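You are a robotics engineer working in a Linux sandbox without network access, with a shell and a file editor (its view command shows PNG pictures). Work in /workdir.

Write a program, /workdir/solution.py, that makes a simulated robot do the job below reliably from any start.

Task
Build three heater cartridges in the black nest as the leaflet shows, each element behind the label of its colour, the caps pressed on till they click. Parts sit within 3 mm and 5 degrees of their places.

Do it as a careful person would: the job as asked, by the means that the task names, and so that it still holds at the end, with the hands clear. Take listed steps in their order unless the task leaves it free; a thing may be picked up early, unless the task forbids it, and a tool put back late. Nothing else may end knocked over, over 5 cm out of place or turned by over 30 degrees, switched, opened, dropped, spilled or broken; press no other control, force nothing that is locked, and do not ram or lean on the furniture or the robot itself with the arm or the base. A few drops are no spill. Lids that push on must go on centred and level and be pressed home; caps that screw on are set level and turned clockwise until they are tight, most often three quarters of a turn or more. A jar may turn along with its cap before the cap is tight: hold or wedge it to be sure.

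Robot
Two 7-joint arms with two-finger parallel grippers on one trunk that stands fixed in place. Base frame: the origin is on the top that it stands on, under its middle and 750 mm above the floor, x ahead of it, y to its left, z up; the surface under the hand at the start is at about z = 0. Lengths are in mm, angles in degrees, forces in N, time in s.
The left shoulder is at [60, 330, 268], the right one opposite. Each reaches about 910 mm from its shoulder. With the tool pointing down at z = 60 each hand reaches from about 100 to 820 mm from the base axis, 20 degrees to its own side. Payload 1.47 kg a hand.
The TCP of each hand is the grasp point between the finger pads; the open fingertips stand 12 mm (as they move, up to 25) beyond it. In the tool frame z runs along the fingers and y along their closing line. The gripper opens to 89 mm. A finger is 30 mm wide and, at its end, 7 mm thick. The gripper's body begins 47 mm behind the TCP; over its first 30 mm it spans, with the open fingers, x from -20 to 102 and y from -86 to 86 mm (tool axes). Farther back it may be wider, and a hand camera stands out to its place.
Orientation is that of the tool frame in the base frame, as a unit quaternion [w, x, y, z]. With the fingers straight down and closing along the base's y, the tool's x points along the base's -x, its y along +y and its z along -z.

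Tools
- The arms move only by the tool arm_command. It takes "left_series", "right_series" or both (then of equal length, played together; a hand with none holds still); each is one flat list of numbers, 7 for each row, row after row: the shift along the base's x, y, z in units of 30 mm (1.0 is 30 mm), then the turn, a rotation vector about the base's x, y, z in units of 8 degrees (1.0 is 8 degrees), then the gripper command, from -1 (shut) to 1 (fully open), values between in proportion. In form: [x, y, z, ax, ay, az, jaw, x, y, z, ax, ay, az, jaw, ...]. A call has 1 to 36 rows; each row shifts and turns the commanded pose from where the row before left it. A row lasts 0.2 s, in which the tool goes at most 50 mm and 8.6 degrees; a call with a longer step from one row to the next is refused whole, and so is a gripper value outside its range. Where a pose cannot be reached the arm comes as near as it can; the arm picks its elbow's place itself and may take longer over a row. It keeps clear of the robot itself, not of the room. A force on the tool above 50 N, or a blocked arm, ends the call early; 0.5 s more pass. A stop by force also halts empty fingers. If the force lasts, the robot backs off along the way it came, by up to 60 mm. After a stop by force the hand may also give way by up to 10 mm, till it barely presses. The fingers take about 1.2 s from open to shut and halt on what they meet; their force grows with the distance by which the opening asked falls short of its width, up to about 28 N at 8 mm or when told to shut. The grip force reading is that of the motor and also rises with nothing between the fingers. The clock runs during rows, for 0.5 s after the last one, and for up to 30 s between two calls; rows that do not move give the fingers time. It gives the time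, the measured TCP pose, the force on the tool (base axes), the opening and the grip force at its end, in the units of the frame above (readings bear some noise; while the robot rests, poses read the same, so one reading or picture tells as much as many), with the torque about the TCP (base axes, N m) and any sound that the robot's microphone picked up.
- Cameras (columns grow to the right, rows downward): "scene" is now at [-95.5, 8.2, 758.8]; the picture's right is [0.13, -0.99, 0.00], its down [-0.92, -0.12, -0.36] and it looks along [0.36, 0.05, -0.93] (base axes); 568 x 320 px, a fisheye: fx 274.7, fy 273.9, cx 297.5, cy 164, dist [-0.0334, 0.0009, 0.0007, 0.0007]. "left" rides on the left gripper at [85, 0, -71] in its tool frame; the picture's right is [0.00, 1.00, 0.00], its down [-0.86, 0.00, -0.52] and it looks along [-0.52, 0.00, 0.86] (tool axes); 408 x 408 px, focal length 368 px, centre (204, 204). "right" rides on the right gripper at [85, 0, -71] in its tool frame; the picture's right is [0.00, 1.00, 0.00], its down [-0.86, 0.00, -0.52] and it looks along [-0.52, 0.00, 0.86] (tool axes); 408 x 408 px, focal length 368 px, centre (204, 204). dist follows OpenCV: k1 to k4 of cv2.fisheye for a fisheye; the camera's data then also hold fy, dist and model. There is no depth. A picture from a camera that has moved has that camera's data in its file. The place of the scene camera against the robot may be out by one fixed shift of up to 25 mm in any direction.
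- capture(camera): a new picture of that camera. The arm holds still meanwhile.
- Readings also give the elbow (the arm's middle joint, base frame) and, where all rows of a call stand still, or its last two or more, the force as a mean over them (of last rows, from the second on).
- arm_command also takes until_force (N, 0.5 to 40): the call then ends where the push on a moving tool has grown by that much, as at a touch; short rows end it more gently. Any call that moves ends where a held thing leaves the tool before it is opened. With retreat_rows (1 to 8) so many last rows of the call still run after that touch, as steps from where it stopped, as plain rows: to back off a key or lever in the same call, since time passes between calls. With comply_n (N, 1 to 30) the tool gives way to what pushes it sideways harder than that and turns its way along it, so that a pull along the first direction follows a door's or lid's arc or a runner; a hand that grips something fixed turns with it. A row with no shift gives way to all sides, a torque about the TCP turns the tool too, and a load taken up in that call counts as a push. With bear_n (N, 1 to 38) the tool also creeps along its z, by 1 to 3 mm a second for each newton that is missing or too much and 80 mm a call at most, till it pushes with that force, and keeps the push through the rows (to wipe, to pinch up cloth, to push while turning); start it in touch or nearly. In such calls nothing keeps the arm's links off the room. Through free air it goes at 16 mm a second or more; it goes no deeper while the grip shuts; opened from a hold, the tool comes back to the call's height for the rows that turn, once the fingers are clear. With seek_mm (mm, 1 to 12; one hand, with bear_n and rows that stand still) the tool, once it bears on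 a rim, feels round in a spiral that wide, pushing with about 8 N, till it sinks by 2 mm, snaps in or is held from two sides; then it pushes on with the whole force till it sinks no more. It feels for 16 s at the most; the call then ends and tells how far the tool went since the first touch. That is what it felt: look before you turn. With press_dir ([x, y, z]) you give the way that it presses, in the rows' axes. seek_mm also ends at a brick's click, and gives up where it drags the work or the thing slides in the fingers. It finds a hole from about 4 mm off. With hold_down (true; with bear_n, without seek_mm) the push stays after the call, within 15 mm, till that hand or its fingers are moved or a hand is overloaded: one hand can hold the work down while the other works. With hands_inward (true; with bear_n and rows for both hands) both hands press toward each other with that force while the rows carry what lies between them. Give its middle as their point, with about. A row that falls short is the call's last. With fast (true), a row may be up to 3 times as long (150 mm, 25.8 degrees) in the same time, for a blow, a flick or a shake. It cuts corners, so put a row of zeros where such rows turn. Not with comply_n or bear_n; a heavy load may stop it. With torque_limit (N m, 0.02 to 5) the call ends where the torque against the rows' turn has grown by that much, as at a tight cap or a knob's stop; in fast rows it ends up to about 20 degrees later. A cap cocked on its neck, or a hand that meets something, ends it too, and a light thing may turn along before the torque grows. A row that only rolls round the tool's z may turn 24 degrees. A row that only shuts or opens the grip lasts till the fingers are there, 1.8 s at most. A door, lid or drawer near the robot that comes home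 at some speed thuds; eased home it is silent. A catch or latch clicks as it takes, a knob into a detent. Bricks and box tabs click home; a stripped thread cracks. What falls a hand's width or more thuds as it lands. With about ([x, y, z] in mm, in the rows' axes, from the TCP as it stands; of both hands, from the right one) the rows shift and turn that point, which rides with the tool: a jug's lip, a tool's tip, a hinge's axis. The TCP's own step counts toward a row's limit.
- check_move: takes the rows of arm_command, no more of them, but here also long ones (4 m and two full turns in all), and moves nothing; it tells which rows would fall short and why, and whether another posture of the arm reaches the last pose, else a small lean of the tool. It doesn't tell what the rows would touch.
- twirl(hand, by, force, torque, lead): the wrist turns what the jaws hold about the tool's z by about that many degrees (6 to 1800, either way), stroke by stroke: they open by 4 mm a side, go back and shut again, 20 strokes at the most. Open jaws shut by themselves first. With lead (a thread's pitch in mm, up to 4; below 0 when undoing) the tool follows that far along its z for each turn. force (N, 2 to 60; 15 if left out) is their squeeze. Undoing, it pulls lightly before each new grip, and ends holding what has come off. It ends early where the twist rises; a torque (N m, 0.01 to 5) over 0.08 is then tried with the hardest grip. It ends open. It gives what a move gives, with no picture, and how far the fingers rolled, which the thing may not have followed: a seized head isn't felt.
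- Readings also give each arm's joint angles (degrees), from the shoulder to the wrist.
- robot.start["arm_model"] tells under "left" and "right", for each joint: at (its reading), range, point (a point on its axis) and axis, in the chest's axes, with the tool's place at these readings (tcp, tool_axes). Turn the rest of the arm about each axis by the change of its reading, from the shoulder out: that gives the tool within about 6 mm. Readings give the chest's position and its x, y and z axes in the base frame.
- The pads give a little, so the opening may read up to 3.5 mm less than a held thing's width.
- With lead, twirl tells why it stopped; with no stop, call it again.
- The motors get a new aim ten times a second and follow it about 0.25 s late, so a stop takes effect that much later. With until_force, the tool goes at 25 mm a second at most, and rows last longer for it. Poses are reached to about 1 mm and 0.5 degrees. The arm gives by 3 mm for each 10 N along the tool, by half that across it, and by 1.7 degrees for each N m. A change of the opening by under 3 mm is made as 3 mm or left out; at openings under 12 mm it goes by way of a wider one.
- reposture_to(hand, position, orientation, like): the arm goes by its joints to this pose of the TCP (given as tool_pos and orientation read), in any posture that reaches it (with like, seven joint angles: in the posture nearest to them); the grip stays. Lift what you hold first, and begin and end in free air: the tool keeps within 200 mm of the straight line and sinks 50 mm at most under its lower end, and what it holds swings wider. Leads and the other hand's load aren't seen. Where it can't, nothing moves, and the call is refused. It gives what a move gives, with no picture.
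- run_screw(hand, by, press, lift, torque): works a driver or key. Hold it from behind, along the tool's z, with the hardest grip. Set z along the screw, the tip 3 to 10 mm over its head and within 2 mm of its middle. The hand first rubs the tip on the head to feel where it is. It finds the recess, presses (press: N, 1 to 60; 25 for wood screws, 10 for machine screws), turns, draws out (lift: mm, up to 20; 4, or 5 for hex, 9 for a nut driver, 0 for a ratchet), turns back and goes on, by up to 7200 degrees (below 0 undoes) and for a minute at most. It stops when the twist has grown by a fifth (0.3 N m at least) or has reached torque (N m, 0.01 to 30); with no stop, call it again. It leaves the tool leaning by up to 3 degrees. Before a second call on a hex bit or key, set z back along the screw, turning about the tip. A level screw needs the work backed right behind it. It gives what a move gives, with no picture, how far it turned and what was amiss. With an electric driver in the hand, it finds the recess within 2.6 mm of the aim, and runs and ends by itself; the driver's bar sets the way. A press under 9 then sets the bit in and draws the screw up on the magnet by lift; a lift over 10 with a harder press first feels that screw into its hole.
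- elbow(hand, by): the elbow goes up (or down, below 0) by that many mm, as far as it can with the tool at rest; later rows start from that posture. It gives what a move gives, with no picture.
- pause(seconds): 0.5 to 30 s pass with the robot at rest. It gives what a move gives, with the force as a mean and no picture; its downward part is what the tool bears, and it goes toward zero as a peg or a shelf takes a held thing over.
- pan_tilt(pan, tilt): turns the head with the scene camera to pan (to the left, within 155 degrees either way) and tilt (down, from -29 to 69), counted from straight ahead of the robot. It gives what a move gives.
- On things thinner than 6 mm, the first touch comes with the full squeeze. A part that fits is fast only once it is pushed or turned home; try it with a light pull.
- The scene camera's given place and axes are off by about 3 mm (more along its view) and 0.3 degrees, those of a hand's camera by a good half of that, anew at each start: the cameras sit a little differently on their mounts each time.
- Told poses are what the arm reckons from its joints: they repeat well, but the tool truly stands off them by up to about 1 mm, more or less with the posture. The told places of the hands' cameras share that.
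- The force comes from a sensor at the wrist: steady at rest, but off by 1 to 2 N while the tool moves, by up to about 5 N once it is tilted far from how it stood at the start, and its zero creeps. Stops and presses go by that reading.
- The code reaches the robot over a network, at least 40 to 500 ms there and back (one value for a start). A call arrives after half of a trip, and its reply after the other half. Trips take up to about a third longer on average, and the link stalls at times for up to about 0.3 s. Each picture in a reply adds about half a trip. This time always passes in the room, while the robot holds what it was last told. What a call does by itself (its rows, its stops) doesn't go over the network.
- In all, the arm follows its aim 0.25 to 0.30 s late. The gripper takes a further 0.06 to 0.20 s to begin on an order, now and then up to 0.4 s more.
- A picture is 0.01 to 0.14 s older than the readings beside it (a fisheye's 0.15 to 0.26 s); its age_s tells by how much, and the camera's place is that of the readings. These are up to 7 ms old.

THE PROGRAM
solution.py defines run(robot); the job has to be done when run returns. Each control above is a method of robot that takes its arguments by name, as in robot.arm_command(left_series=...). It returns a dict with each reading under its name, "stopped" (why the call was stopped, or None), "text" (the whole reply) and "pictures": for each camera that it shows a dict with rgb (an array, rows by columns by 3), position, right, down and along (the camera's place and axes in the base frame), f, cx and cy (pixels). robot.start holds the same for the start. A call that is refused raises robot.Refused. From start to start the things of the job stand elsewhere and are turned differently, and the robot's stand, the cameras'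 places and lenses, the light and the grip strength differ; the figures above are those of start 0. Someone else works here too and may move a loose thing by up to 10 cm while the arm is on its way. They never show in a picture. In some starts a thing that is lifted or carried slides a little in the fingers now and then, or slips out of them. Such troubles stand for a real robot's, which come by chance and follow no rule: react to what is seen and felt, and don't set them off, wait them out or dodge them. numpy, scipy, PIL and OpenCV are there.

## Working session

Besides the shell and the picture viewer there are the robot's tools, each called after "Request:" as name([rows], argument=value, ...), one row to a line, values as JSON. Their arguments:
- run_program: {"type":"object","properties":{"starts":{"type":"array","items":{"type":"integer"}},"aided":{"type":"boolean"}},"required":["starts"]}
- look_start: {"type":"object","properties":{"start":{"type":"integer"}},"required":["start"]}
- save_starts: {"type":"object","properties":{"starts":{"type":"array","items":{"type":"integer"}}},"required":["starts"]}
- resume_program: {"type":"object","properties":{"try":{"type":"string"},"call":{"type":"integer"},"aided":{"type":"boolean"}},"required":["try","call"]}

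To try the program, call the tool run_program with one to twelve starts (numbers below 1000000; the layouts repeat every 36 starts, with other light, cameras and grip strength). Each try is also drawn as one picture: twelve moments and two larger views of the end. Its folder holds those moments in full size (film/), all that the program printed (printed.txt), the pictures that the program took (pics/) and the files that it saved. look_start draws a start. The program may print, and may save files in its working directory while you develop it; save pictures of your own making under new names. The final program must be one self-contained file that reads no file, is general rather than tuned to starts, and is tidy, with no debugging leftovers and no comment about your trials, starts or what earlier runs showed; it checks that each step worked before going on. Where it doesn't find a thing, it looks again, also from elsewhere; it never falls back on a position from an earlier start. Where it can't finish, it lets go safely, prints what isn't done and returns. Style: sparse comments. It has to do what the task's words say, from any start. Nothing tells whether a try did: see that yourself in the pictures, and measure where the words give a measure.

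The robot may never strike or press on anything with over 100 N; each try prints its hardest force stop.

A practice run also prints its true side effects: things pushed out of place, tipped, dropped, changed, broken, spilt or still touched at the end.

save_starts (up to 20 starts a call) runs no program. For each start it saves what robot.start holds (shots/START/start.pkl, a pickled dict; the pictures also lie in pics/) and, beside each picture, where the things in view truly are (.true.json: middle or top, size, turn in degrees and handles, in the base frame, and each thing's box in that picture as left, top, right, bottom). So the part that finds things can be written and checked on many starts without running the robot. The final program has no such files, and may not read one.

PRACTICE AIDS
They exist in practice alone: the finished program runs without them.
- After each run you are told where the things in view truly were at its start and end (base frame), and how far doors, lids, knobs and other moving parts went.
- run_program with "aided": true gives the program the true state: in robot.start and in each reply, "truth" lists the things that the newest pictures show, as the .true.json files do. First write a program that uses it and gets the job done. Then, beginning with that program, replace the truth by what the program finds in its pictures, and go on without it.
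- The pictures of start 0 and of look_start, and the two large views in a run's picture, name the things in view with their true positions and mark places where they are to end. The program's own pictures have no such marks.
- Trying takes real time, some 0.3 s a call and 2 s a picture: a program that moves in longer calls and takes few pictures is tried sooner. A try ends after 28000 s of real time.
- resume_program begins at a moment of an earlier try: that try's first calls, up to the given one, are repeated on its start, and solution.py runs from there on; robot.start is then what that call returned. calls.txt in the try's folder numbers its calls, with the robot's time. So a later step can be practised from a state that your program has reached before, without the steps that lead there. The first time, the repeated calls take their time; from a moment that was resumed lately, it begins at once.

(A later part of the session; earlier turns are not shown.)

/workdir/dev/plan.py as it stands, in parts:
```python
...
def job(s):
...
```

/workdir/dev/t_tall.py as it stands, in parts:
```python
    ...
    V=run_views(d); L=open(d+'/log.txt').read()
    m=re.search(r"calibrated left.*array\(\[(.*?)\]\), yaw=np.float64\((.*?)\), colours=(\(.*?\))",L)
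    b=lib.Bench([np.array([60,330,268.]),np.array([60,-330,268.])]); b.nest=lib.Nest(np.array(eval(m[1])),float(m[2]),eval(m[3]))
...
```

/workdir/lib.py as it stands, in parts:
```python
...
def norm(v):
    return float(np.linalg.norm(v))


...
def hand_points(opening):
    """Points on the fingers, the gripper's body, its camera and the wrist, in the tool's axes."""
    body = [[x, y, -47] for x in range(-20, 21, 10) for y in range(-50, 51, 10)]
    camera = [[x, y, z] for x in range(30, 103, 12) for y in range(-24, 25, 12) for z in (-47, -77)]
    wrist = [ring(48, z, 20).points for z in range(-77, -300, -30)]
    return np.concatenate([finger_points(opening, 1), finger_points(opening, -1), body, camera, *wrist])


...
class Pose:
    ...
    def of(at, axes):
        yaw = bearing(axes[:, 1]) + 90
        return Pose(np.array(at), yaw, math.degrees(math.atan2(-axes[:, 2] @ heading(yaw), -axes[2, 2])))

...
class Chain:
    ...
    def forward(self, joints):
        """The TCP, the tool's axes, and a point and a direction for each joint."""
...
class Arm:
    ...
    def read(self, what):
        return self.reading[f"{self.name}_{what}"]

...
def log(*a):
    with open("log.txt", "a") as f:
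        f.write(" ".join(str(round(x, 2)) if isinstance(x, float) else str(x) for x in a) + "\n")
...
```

View /workdir/v/a.png

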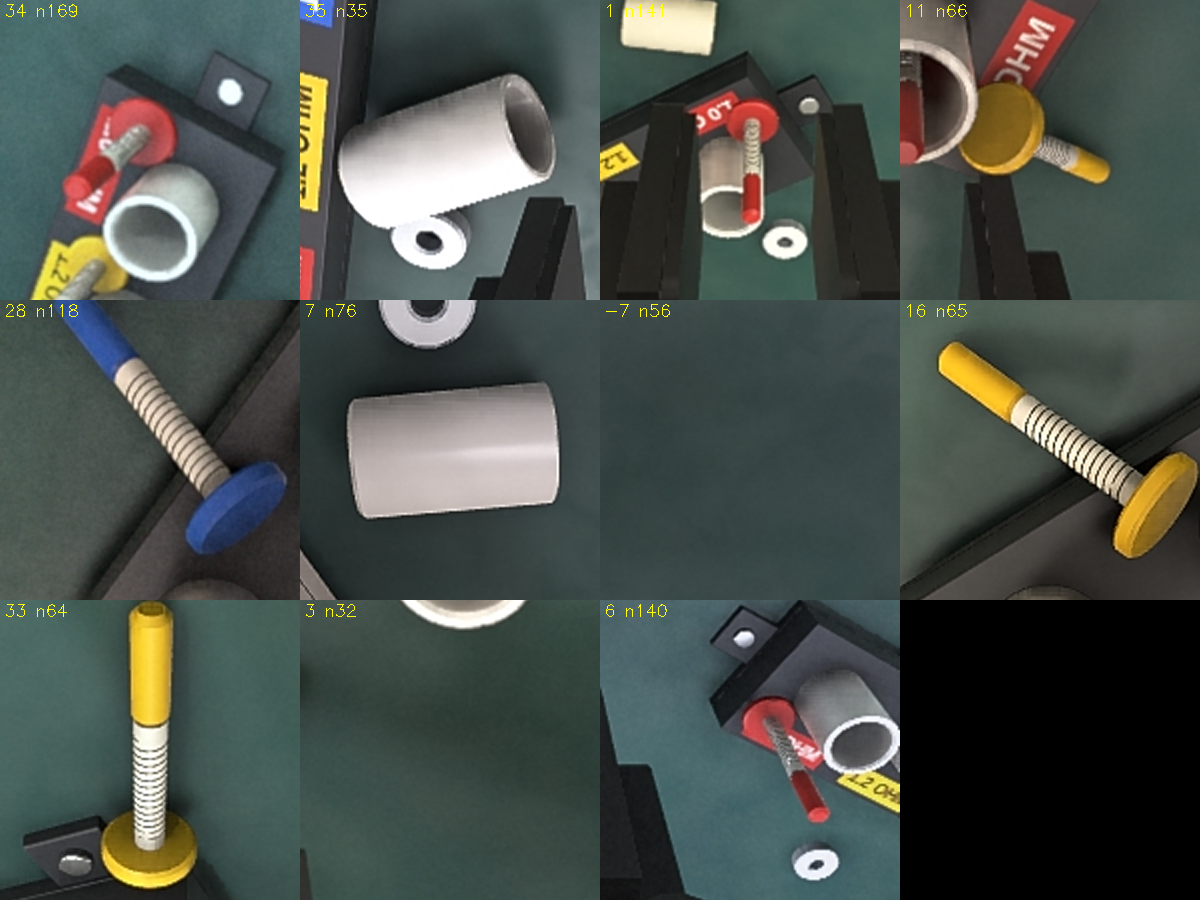

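```bash
cd /workdir && C="sed -e s/np.float64//g -e s/array//g"; grep -E "^(pick|confirm|check|aside|no route|refused|held|mouth|set down|looked)" runs/019_start3/log.txt | tail -42 | $C | sed -e 's/  */ /g' -e 's/\([0-9]\.[0-9]\)[0-9]*/\1/g' | cut -c1-200; echo; for s in 27 6 16; do echo == $s;  grep -E "^(pick .* lying|confirm|check|aside|no route|refused|held|set down)|force on the tool ch" runs/019_start$s/log.txt | grep -A4 "^pick" | $C | sed -e 's/  */ /g' -e 's/\([0-9]\.[0-9]\)[0-9]*/\1/g' | cut -c1-130 | head -28; done
```

```text
refused Pose(at=([122.3, -50.5, 109.6]), yaw=-101.5, lean=33) [ 85.7 18.5 0.0 113.5 -8.6 80.0 -11.7] it found no way there; nothing moved
pick barrel lying [136.5 19.1 16. ] left -101.5 33 cost 36.5
refused Pose(at=([122.3, -50.5, 109.6]), yaw=-101.5, lean=33) [ 85.7 18.5 0.0 113.5 -8.6 80.0 -11.7] it found no way there; nothing moved
refused Pose(at=([122.3, -50.5, 109.6]), yaw=-101.5, lean=33) [ 85.7 18.5 0.0 113.5 -8.6 80.0 -11.7] it found no way there; nothing moved
refused Pose(at=([122.3, -50.5, 109.6]), yaw=-101.5, lean=33) [ 85.7 18.5 0.0 113.5 -8.6 80.0 -11.7] it found no way there; nothing moved
pick barrel lying [136.5 19.1 16. ] left -101.5 33 cost 36.5
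refused Pose(at=([122.3, -50.5, 109.6]), yaw=-101.5, lean=33) [ 85.7 18.5 0.0 113.5 -8.6 80.0 -11.7] it found no way there; nothing moved
refused Pose(at=([122.3, -50.5, 109.6]), yaw=-101.5, lean=33) [ 85.7 18.5 0.0 113.5 -8.6 80.0 -11.7] it found no way there; nothing moved
refused Pose(at=([122.3, -50.5, 109.6]), yaw=-101.5, lean=33) [ 85.7 18.5 0.0 113.5 -8.6 80.0 -11.7] it found no way there; nothing moved
pick barrel lying [136.5 19.1 16. ] left -101.5 33 cost 36.5
refused Pose(at=([122.3, -50.5, 109.6]), yaw=-101.5, lean=33) [ 85.7 18.5 0.0 113.5 -8.6 80.0 -11.7] it found no way there; nothing moved
refused Pose(at=([122.3, -50.5, 109.6]), yaw=-101.5, lean=33) [ 85.7 18.5 0.0 113.5 -8.6 80.0 -11.7] it found no way there; nothing moved
refused Pose(at=([122.3, -50.5, 109.6]), yaw=-101.5, lean=33) [ 85.7 18.5 0.0 113.5 -8.6 80.0 -11.7] it found no way there; nothing moved
pick barrel lying [136.5 19.1 16. ] left 78.4 -30 cost 191.4
refused Pose(at=([119.3, -64.8, 112.2]), yaw=78.4, lean=-30) [ 85.8 18.2 0.0 112.8 -7.9 78.0 168.0] it found no way there; nothing moved
refused Pose(at=([119.3, -64.8, 112.2]), yaw=78.4, lean=-30) [ 85.8 18.2 0.0 112.8 -7.9 78.0 168.0] it found no way there; nothing moved
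refused Pose(at=([119.3, -64.8, 112.2]), yaw=78.4, lean=-30) [ 85.8 18.2 0.0 112.8 -7.9 78.0 168.0] it found no way there; nothing moved
pick barrel lying [136.5 19.1 16. ] left -101.5 33 cost 36.5
refused Pose(at=([122.3, -50.5, 109.6]), yaw=-101.5, lean=33) [ 85.7 18.5 0.0 113.5 -8.6 80.0 -11.7] it found no way there; nothing moved
refused Pose(at=([122.3, -50.5, 109.6]), yaw=-101.5, lean=33) [ 85.7 18.5 0.0 113.5 -8.6 80.0 -11.7] it found no way there; nothing moved
refused Pose(at=([122.3, -50.5, 109.6]), yaw=-101.5, lean=33) [ 85.7 18.5 0.0 113.5 -8.6 80.0 -11.7] it found no way there; nothing moved
pick barrel lying [136.5 19.1 16. ] left 78.4 20 cost 202.8
mouth barrel lying 0.6 1.0
confirm barrel [136.5 19.1 16. ] [136.0 19.4 16. ] lying 0.6
held [21.1 0. 7.0] [-0.9 0. 0.3] seen [-0.0 0.4 -0. ] 0.8
aside Pose(at=([128.0, -90.6, 29.8]), yaw=-125.0, lean=19.9) lying [132.9 -83.6 16. ]
set down at 69.4
aside Pose(at=([137.8, -76.6 , 29.8]), yaw=55.0, lean=19.9) lying [132.9 -83.6 16. ]
set down at 0.1
pick barrel lying [147.8 -62.3 16. ] left -125.0 33 cost 30.7
refused Pose(at=([ 121.3, -100.1, 109.6]), yaw=-125.0, lean=33) [ 91.0 23.1 0.1 107.2 -18.0 78.5 -25.6 ] it found no way there; nothing moved
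refused Pose(at=([ 121.3, -100.1, 109.6]), yaw=-125.0, lean=33) [ 91.0 23.1 0.1 107.2 -18.0 78.5 -25.6 ] it found no way there; nothing moved
refused Pose(at=([ 121.3, -100.1, 109.6]), yaw=-125.0, lean=33) [ 91.0 23.1 0.1 107.2 -18.0 78.5 -25.6 ] it found no way there; nothing moved
refused Pose(at=([ 121.3, -100.1, 109.6]), yaw=-125.0, lean=33) [ 91.0 23.1 0.1 107.2 -18.0 78.5 -25.6 ] it found no way there; nothing moved
refused Pose(at=([ 121.3, -100.1, 109.6]), yaw=-125.0, lean=33) [ 91.0 23.1 0.1 107.2 -18.0 78.5 -25.6 ] it found no way there; nothing moved
refused Pose(at=([ 121.3, -100.1, 109.6]), yaw=-125.0, lean=33) [ 91.0 23.1 0.1 107.2 -18.0 78.5 -25.6 ] it found no way there; nothing moved
refused Pose(at=([ 121.3, -100.1, 109.6]), yaw=-125.0, lean=33) [ 91.0 23.1 0.1 107.2 -18.0 78.5 -25.6 ] it found no way there; nothing moved
refused Pose(at=([ 121.3, -100.1, 109.6]), yaw=-125.0, lean=33) [ 91.0 23.1 0.1 107.2 -18.0 78.5 -25.6 ] it found no way there; nothing moved
pick barrel lying [147.8 -62.3 16. ] left -125.0 33 cost 28.3
refused Pose(at=([ 121.3, -100.1, 109.6]), yaw=-125.0, lean=33) [ 91.0 23.1 0.1 107.2 -18.0 78.5 -25.6 ] it found no way there; nothing moved
refused Pose(at=([ 121.3, -100.1, 109.6]), yaw=-125.0, lean=33) [ 91.0 23.1 0.1 107.2 -18.0 78.5 -25.6 ] it found no way there; nothing moved
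refused Pose(at=([ 121.3, -100.1, 109.6]), yaw=-125.0, lean=33) [ 91.0 23.1 0.1 107.2 -18.0 78.5 -25.6 ] it found no way there; nothing moved

== 27
pick barrel lying [304.2 248.5 16. ] left 305.9 0 cost 176.2
confirm barrel [304.2 248.5 16. ] [274.2 289.9 16. ] lying 0.8
pick barrel lying [274.2 289.9 16. ] left -54.0 33 cost 31.0
confirm by edges barrel [274.2 289.9 16. ] [275.0 289.3 16. ] 0.8 9351 []
confirm barrel [274.2 289.9 16. ] [275.0 289.3 16. ] lying 0.8
held [-25.8 0. 34.0] [ 0.8 0. -0.5] seen [0.6 0.0 0. ] 0.6
aside Pose(at=([403.2 , 438.8, 40.2]), yaw=-29.0, lean=-56.8) upright [415.7 431.8 26. ]
--
pick yellow lying [346.6 189.6 12.5] left 72.5 33 cost 26.6
confirm yellow [346.6 189.6 12.5] [348.0 190.7 12.5] lying 0.7
held [-25.3 0. 37.9] [ 0.9 0. -0.4] seen [ 0.5 0.2 -0. ] 0.4
aside Pose(at=([335.6, 275.1, 39.2]), yaw=-106.0, lean=-64.4) upright [329.2 252.7 33. ]
left at [335.6 275.5 39.6] err [-0.0 0.3 6.3] F [1.0, -0.7, 0.2] w 7.5 28.0 t 305.9 gap 865 stopped in row 12 (left hand): the for
--
pick yellow lying [396.6 63.6 12.5] left 323.1 0 cost 182.9
confirm by edges yellow [396.6 63.6 12.5] [395.7 64.0 12.5] 0.8 3143 []
confirm yellow [396.6 63.6 12.5] [395.7 64.0 12.5] lying 0.8
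held [28.1 0. 13.3 ] [-0.9 0. 0.1] seen [-0.4 0.1 0. ] 0.5
aside Pose(at=([332.5, 246.7, 28.8]), yaw=-61.0, lean=7.4) lying [329.2 252.7 12. ]
--
pick yellow lying [345.2 223.8 12. ] left 119.0 25 cost 24.3
confirm yellow [345.2 223.8 12. ] [343.0 226.1 12.5] lying 0.7
held [-28.0 0. 31.7] [ 0.9 0. -0.3 ] seen [0.6 0.3 0. ] 0.5
aside Pose(at=([306.0, 295.3, 33.8]), yaw=-8.0, lean=17.5) lying [302.7 295.8 12. ]
left at [306.6 295.5 32.2] err [0.5 0.1 4.3] F [-0.1, -0.5, -0.5] w 8.1 27.6 t 417.9 gap 785 stopped in row 13 (left hand): the fo
--
pick yellow lying [270.0 300.4 12. ] left -8.0 33 cost 20.9
confirm by edges yellow [270.0 300.4 12. ] [276.1 296.6 12. ] 0.6 3982 [('yellow', 0.4)]
== 6
pick barrel lying [200.5 225.8 16. ] left 223.5 -57 cost 77.1
confirm barrel [200.5 225.8 16. ] [201.8 227. 16. ] lying 0.7
left at [235.4 259.3 49.7] err [-0.3 0.1 22.4] F [-0.5, 1.6, -0.2] w 49.7 0.1 t 234.7 gap 826 stopped in row 5 (left hand): the fo
pick barrel lying [201.1 226.1 16. ] left 223.6 -57 cost 79.9
confirm barrel [201.1 226.1 16. ] [202.0 227.1 16. ] lying 0.7
left at [235.7 259.4 50.2] err [-0.2 0.1 22.9] F [-0.4, 1.5, -0.3] w 49.7 0.1 t 251.7 gap 830 stopped in row 5 (left hand): the fo
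pick barrel lying [201.0 226. 16. ] left 223.6 -57 cost 80.2
confirm barrel [201.0 226. 16. ] [201.9 227.2 16. ] lying 0.6
left at [236.2 259.6 50.1] err [ 0.4 0.1 22.8] F [-0.5, 1.4, 0.9] w 49.7 0.0 t 268.7 gap 830 stopped in row 5 (left hand): the for
pick barrel lying [200.9 226.1 16. ] left 223.5 -30 cost 191.4
confirm barrel [200.9 226.1 16. ] [201.6 226.8 16. ] lying 0.8
held [26.7 0. 31.3] [-0.8 0. -0.5 ] seen [-0.0 -0.1 -0. ] 0.9
aside Pose(at=([375.0, 272.7, 29.8]), yaw=82.0, lean=-29.8) lying [376.8 285.4 16. ]
refused Pose(at=([375.0, 272.7, 150. ]), yaw=(81.9), lean=-29.8) [ 27.6 -15.1 0.2 148.1 -31.9 62.1 128.8] it found no way there; n
--
pick barrel lying [380.5 311.2 16. ] left -98.0 33 cost 36.6
confirm barrel [380.5 311.2 16. ] [378.5 311.1 16. ] lying 0.7
held [-25.9 0. 33.5] [ 0.8 0. -0.5] seen [ 0.6 -0.3 -0. ] 0.5
aside Pose(at=([424.4, 264.4, 39.9]), yaw=82.0, lean=-57.1) upright [426.4 278.5 26. ]
left at [424.3 264.5 40.2] err [-0.1 0.0 6.2] F [0.7, -2.3, 0.9] w 30.7 27.4 t 335.9 gap 597 stopped in row 12 (left hand): the fo
== 16
pick red lying [267.6 287.6 12.5] left 113.9 -15 cost 172.1
confirm by edges red [267.6 287.6 12.5] [267. 289.1 12.5] 0.8 2249 [('red', 0.4)]
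confirm red [267.6 287.6 12.5] [267. 289.1 12.5] lying 0.8
held [-24.7 0. 10.4] [0.9 0. 0.3] seen [-0.1 0.2 0. ] 0.5
aside Pose(at=([328.8, 302.2, 31.1]), yaw=-53.0, lean=-22.4) lying [337.3 290.9 12. ]
--
pick red lying [317.5 317.2 12. ] left -53.0 33 cost 27.9
confirm by edges red [317.5 317.2 12. ] [313.5 314.2 12. ] 0.7 3452 []
confirm red [317.5 317.2 12. ] [313.5 314.2 12. ] lying 0.7
held [-25.1 0. 37.8] [ 0.8 0. -0.5] seen [-0.7 4.7 0. ] 0.2
pick red lying [313.1 314.2 12.5] left 126.1 -57 cost 72.6
confirm by edges red [313.1 314.2 12.5] [314.2 313.9 12.5] 0.8 1920 []
confirm red [313.1 314.2 12.5] [314.2 313.9 12.5] lying 0.8
held [14.2 0. 49.1] [-0.6 0. -0.7] seen [0.5 0.5 0. ] 0.6
aside Pose(at=([368.8 , 296.2, 33.0]), yaw=-53.0, lean=-49.5) lying [376.9 285.3 12. ]
--
pick red lying [396.8 259.0 12. ] left 127.0 33 cost 27.6
confirm red [396.8 259.0 12. ] [395.7 259.4 12.5] lying 0.6
held [-25.1 0. 37.6] [ 0.9 0. -0.4] seen [0.1 0.1 0. ] 0.4
aside Pose(at=([412.6, 296.8 , 38.9]), yaw=-53.0, lean=-64.3) upright [426.5 278.4 33. ]
refused Pose(at=([412.6, 296.8 , 138.9]), yaw=-53.0, lean=-64.3) [ -24.7 -11.8 -0.9 162.8 86.3 62.1 -147.5] it found no way there;
```

```bash
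cd /workdir/dev && cat > t_ref.py <<'EOF'
from plan import *
import re,collections
j=job(0); CH={a.name:a.chain for a in j.arms}
ok=[];bad=[]
num=r'[-+]?\d+\.?\d*(?:e[-+]?\d+)?'
for f in glob.glob('/workdir/runs/01[5-9]_*/log.txt'):
    L=open(f).read().replace('np.float64','').split('\n')
    for n,l in enumerate(L):
        if l.startswith('swing ') and 'stopped' not in L[n+1]:
            v=list(map(float,re.findall(num,l))); q=np.array(v[:7])+v[7:14]; ok.append((L[n+1].split()[0],q))
        elif l.startswith('refused'):
            v=list(map(float,re.findall(num,l))); at=np.array(v[:3]); q=np.array(v[5:12])
            name=min(CH,key=lambda c:np.linalg.norm(CH[c].forward(q)[0]-at))
            nxt=next((m for m in L[n+1:] if m.startswith(('swing','pick','aside','PIC'))),'')
            bad.append((name,tuple(q.round()),tuple(at.round()),round(v[4]),f.split('/')[-2]))
def feat(name,q):
    at,ax,P,S=CH[name].forward(np.array(q))
    seg=np.linspace(P[3],P[5],20); d=np.hypot(seg[:,0]+5,seg[:,1]).min()
    cam=at+lib.hand_points(40)@ax.T; cam=cam[(lib.hand_points(40)[:,0]>50)]
    fore=np.linspace(P[3],P[5],30); dc=np.linalg.norm(cam[:,None]-fore[None],axis=2).min()
    up=np.concatenate([np.linspace(at_h:=P[0]*[1,1,0],P[0],10),np.linspace(P[0],P[3],10)]); H=at+lib.hand_points(40)@ax.T
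    du=np.linalg.norm(H[:,None]-up[None],axis=2).min()
    return round(d),round(dc),round(du)
F=np.array([feat(*o) for o in ok]); print(len(ok),'ok; lowest post',np.sort(F[:,0])[:12],'cam-forearm',np.sort(F[:,1])[:8],'hand-trunk',np.sort(F[:,2])[:8])
okq=[(n,q) for n,q in ok]
for b,c in sorted(collections.Counter(bad).items(),key=lambda b:feat(*b[0][:2])):
    later=any(n==b[0] and np.abs(q-b[1]).max()<8 for n,q in okq)
    if not later: print(feat(*b[:2]),b[0][0],np.array(b[1]).astype(int),np.array(b[2]).astype(int),b[3],b[4],c)
EOF
python3 t_ref.py
```

```text
3702 ok; lowest post [ 70  71  74  83  87  89  95  95  99 100 105 106] cam-forearm [138 138 148 149 150 157 160 162] hand-trunk [ 84  85  92  97  97  97  97 101]
(59, 209, 380) l [ 91  23   0 107 -18  79 -26] [ 121 -100  110] 33 019_start3 11
(60, 209, 378) r [ 91  21   0 107 -19  83 -26] [131  87 131] 36 016_start16 1
(71, 209, 379) r [ 89  17   0 112 -17  77 -28] [131  86 130] 30 018_start19 8
(88, 169, 321) l [ 86  18   0 113  -8  78 168] [119 -65 112] -30 019_start3 3
(88, 213, 348) l [ 86  19   0 114  -9  80 -12] [122 -51 110] 33 019_start3 15
(99, 210, 335) r [ 84  13   0 119 -19  80 -24] [172  26 131] 36 016_start16 1
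(116, 178, 374) l [ 81  15   0  98   0  67 111] [ 144 -210  230] 0 017_start0 3
(116, 178, 374) r [ 81  15   0  98   0  67 111] [144 210 230] 0 019_start28 4
(116, 178, 374) l [ 81  15   0  98   0  67 111] [ 144 -210  230] 0 019_start28 4
(116, 178, 374) r [ 81  15   0  98   0  67 111] [144 210 230] 0 019_start6 8
(116, 178, 374) l [ 81  15   0  98   0  67 111] [ 144 -210  230] 0 019_start6 8
(116, 178, 374) r [ 81  15   0  98   0  67 111] [144 210 230] 0 019_start1 8
(116, 178, 374) l [ 81  15   0  98   0  67 111] [ 144 -210  230] 0 019_start1 8
(116, 178, 374) l [ 81  15   0  98   0  67 111] [ 144 -210  230] 0 018_start0 2
(116, 178, 374) r [ 81  15   0  98   0  67 111] [144 210 230] 0 019_start7 4
(116, 178, 374) l [ 81  15   0  98   0  67 111] [ 144 -210  230] 0 019_start7 2
(116, 178, 374) l [ 81  15   0  98   0  67 111] [ 144 -210  230] 0 016_start0 1
(116, 178, 374) r [ 81  15   0  98   0  67 111] [144 210 230] 0 019_start34 12
(116, 178, 374) l [ 81  15   0  98   0  67 111] [ 144 -210  230] 0 019_start34 11
(116, 202, 373) l [ 81  26   0 103 -29  68 -48] [ 232 -157  112] 30 019_start30 3
(121, 214, 369) r [80 27  0 97  0 91  0] [134  88 131] 36 016_start16 1
(122, 201, 372) r [ 80   3   0 113   0  64  50] [144 150 230] 0 019_start34 2
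(123, 209, 242) l [100 -35   0 153   0  62 -27] [ 10  44 200] 0 017_start53 2
(123, 209, 242) l [100 -35   0 153   0  62 -28] [ 10  44 200] 0 017_start53 2
(189, 172, 152) r [ 99 -35   1 177 -69  63 137] [ 199 -101  134] -57 016_start7 2
(208, 146, 244) r [ 63  18   0 118 -21 101 164] [ 268 -122  150] -61 018_start7 2
(216, 172, 152) r [ -67  -35   -1  177   69   63 -137] [ 299 -450  134] -57 016_start7 2
(223, 172, 152) r [ -59  -35   -1  177   69   63 -137] [ 314 -416  134] -57 016_start7 2
(270, 173, 151) l [ -28  -40   -1  177   66   66 -132] [320 269 150] -57 019_start27 2
(273, 172, 178) r [ -50  -25   -1  171   78   57 -139] [ 352 -427  134] -57 016_start7 2
(274, 172, 152) l [ -27  -38   -1  177   67   64 -134] [320 269 142] -57 019_start27 6
(280, 172, 178) r [ -42  -25   -1  171   78   57 -139] [ 363 -385  134] -57 016_start7 2
(283, 173, 151) l [ 44 -40   1 177 -66  66 132] [327 317 150] -57 019_start27 1
(285, 172, 152) l [ 43 -38   1 177 -67  64 134] [327 317 142] -57 019_start27 2
(322, 171, 212) r [ -26  -15   -1  163   85   53 -141] [ 418 -342  134] -57 016_start7 2
(331, 172, 220) r [  -1  -18   -1  162   83   53 -136] [ 394 -190  150] -57 019_start30 2
(349, 213, 123) r [ 16  15   0 175   0 -70   0] [ 439 -221  129] -60 016_start0 1
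(351, 214, 139) l [  8   6   0 174   0 -57   0] [462 274 140] -57 016_start0 2
(385, 166, 193) l [ -44    1    0  147   40   88 -158] [305 353 139] -64 016_start7 1
(401, 168, 228) l [ -41    5    0  142   43   87 -156] [340 353 139] -64 016_start7 1
```

```bash
cd /workdir && grep -n -A8 "^pick barrel lying \[200.5" runs/019_start6/log.txt | grep -E "PIC|at" | cut -c1-150; grep -B14 "^pick barrel lying \[200.5" runs/019_start6/log.txt | grep -E "^(aside|looked|pick)" | cut -c1-200; grep -A14 "^pick barrel lying \[200.5" runs/019_start6/log.txt | grep "^looked" | cut -c1-400
```

```text
236-left at [272.4 293.6 149.8] err [ 0.33 -0.25 -0.2 ] F [-0.2, 1.7, -0.1] w 19.7 0.1 t 227.5 gap 821 
238-left at [272.1 293.4  99.4] err [ 0.03 -0.45 -0.6 ] F [-0.6, 1.6, -0.3] w 19.7 0.0 t 228.5 gap 828 
239-PIC 40 left
242-left at [235.5 259.1 124.8] err [-0.23 -0.05 -0.2 ] F [-0.4, 1.8, -0.2] w 49.7 0.1 t 230.8 gap 815 
aside Pose(at=array([300.06, 398.84,  76.48]), yaw=16.0, lean=12.095473000097654) upright [295.51 397.53  33.  ]
pick barrel lying [200.5  225.88  16.  ] left 223.52 -57 cost 77.13
```

```bash
cd /workdir/dev && sed -i '/^okq=/,$d' t_ref.py && cat >> t_ref.py <<'EOF'
seen=set()
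for (n,q),f in zip(ok,F):
    p=lib.Pose.of(*CH[n].forward(q)[:2]); key=tuple((q/8).round())
    if key not in seen and (f[0]<128 or p.lean<-45): seen.add(key); print(f,n[0],q.astype(int),p.at.astype(int),round(p.lean))
EOF
python3 t_ref.py | sort -k2 -n | head -70
```

```text
3702 ok; lowest post [ 70  71  74  83  87  89  95  95  99 100 105 106] cam-forearm [138 138 148 149 150 157 160 162] hand-trunk [ 84  85  92  97  97  97  97 101]
[ 70 208 360] l [ 85  -9   4 131   1  57 -31] [ 65 -87 204] -1
[ 71 208 341] l [ 84  -2   5 138   0  45 -30] [ 67 -77 122] 1
[ 74 209 325] l [ 97 -26   3 117   1  89 -28] [ -3  -2 378] 0
[ 83 208 373] l [ 87  11   0 120 -13  66 -31] [125 -87 125] 20
[ 87 209 345] r [ 83 -13   3 135   1  58  28] [ 85  62 202] 0
[ 89 208 356] r [ 83   5   3 128  13  62  31] [ 46  66 124] 18
[ 95 149 247] r [ 84  21   1 119 -21  99 164] [174 -64 128] -62
[ 95 207 371] r [ 83   8   2 123 -13  64 -33] [137  79 130] 18
[ 99 209 345] r [ 78  -3   6 138   4  50  27] [ 91  57 123] 6
[252 138 283] r [  52   45    4   80   23  108 -154] [219  84 118] -59
[469 138 283] r [ -6  44  -2  82 -25 108 155] [ 465 -496  119] -60
[321 148 282] l [ 33  32   0 104 -18  99 166] [391 209 101] -57
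[317 150 211] r [ 32  20  -2 125 -19  98 166] [ 306 -285  118] -65
[363 157 177] l [ -12    0   -4  140   22   93 -163] [273 293 151] -56
[385 165 179] l [ -11    8   -5  141   23   85 -166] [274 296  99] -56
[385 165 179] l [ -12    8   -4  141   23   85 -166] [274 295  99] -57
[322 166 193] l [ 23   1   5 147 -40  88 158] [302 378 139] -64
[315 167 225] l [ 27   5   6 142 -43  88 156] [339 345 140] -64
[358 168 225] r [  4   5  -4 143 -44  87 156] [ 284 -499  139] -65
[387 168 227] l [ -22    5   -3  142   43   87 -156] [337 277 138] -64
[123 170 373] l [  77    7    3  108    0   65 -161] [ 148 -169  231] 0
[127 170 373] l [  71    7    9  108   -2   65 -160] [ 154 -168  231] 0
[293 170 248] r [ 14   1  27 156 -72  62 154] [ 386 -274   83] -57
[298 170 315] r [ 37  15   3 129 -49  83 150] [ 424 -254  127] -61
[333 170 213] l [ -24  -12   -2  163   86   62 -148] [411 297 138] -64
[336 170 211] r [ 10  -9   0 163 -87  62 150] [ 384 -457  123] -64
[344 170 250] l [   9   -3   -4  154   93   59 -148] [415 125 138] -65
[346 170 194] r [  1  -1   2 149 -40  83 157] [ 265 -470  127] -60
[373 170 222] l [ -11    4   -4  144   42   83 -155] [320 237 124] -60
[382 170 267] l [ -11    8   -1  137   45   83 -153] [365 224 132] -60
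[410 170 313] r [ -16   15    0  129   48   83 -149] [ 420 -251  127] -61
[231 171 213] l [ 54 -12   4 163 -86  61 147] [374 168 137] -64
[273 171 354] r [ 47  22   0 118 -49  84 147] [ 452 -171  129] -60
[297 171 177] l [ -36  -22   -3  171   78   61 -145] [362 345 130] -61
[303 171 312] l [ 35  10   3 131 -48  81 147] [425 262 142] -57
[309 171 250] r [ 31  -4   3 154 -90  55 145] [ 457 -253  130] -60
[320 171 181] r [ -9 -21   1 170 -81  55 143] [ 305 -523  120] -56
[328 171 214] r [ -61  -12   -3  163   85   58 -146] [ 347 -530  127] -61
[331 171 216] r [ -5 -13   2 162 -87  58 144] [ 371 -516  141] -62
[332 171 213] l [ -13  -13   -2  163   85   57 -145] [402 249 129] -60
[332 171 216] r [ -4 -13   1 162 -87  57 144] [ 373 -512  138] -61
[333 171 249] r [ 14  -4   3 154 -91  54 145] [ 465 -368  129] -60
[335 171 213] l [  -1  -12   -1  163   86   62 -147] [367 158 138] -64
[335 171 213] r [  6 -12   1 163 -85  57 145] [ 385 -456  123] -59
[336 171 213] r [   0  -12   -2  162   88   52 -144] [ 395 -192  122] -57
[338 171 212] r [  12  -12   -2  163   87   58 -145] [ 336 -108  129] -61
[342 171 250] l [   9   -5   -4  154   92   59 -145] [417 125 150] -65
[343 171 249] l [  14   -4   -7  154   91   54 -145] [413 129 129] -60
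[344 171 249] r [   3   -5   -3  154   91   55 -144] [ 437 -170  138] -61
[346 171 250] r [   1   -4   -3  154   90   55 -145] [ 437 -183  130] -60
[363 171 251] r [ -21   -3   -8  153   91   50 -143] [ 466 -393  119] -57
[400 171 315] l [ -20   10   -1  131   48   80 -147] [431 290 141] -57
[451 171 358] r [ -29   21    0  120   50   82 -146] [ 481 -358  125] -59
[288 172 179] l [ -31  -27   -3  171   77   56 -137] [370 343 140] -57
[294 172 179] l [ -25  -28   -2  171   76   57 -136] [369 303 144] -57
[296 172 179] l [ -24  -27   -1  171   77   57 -137] [367 293 140] -57
[309 172 213] r [ 33 -16   1 163 -84  53 139] [ 411 -275  135] -57
[316 172 213] l [ -39  -16   -3  163   84   52 -138] [400 435 135] -57
[322 172 179] l [  -7  -27   -2  171   77   57 -137] [345 208 141] -57
[330 172 213] l [  -8  -16   -2  163   84   52 -139] [404 239 134] -56
[330 172 213] l [  -8  -16   -2  163   84   53 -139] [403 236 136] -57
[334 172 216] r [  6 -18   1 163 -82  58 140] [ 390 -458  154] -60
[336 172 213] l [   2  -16   -3  163   84   52 -138] [385 186 135] -57
[344 172 248] r [-12  -6   2 154 -89  50 140] [ 411 -534  130] -57
[350 172 249] l [ -25   -7   -5  154   88   50 -139] [461 398 136] -57
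[305 174 182] l [ -17  -29   -2  171   73   47 -128] [369 302 129] -49
[113 178 378] l [ 80  14   2  85  -1  82 111] [ 140 -207  314] -1
[115 178 378] l [ 79  15   3  84   0  83 112] [ 137 -208  311] 0
[122 203 363] r [ 81  -7  -1 130   0  58 -45] [132  81 195] 1
```

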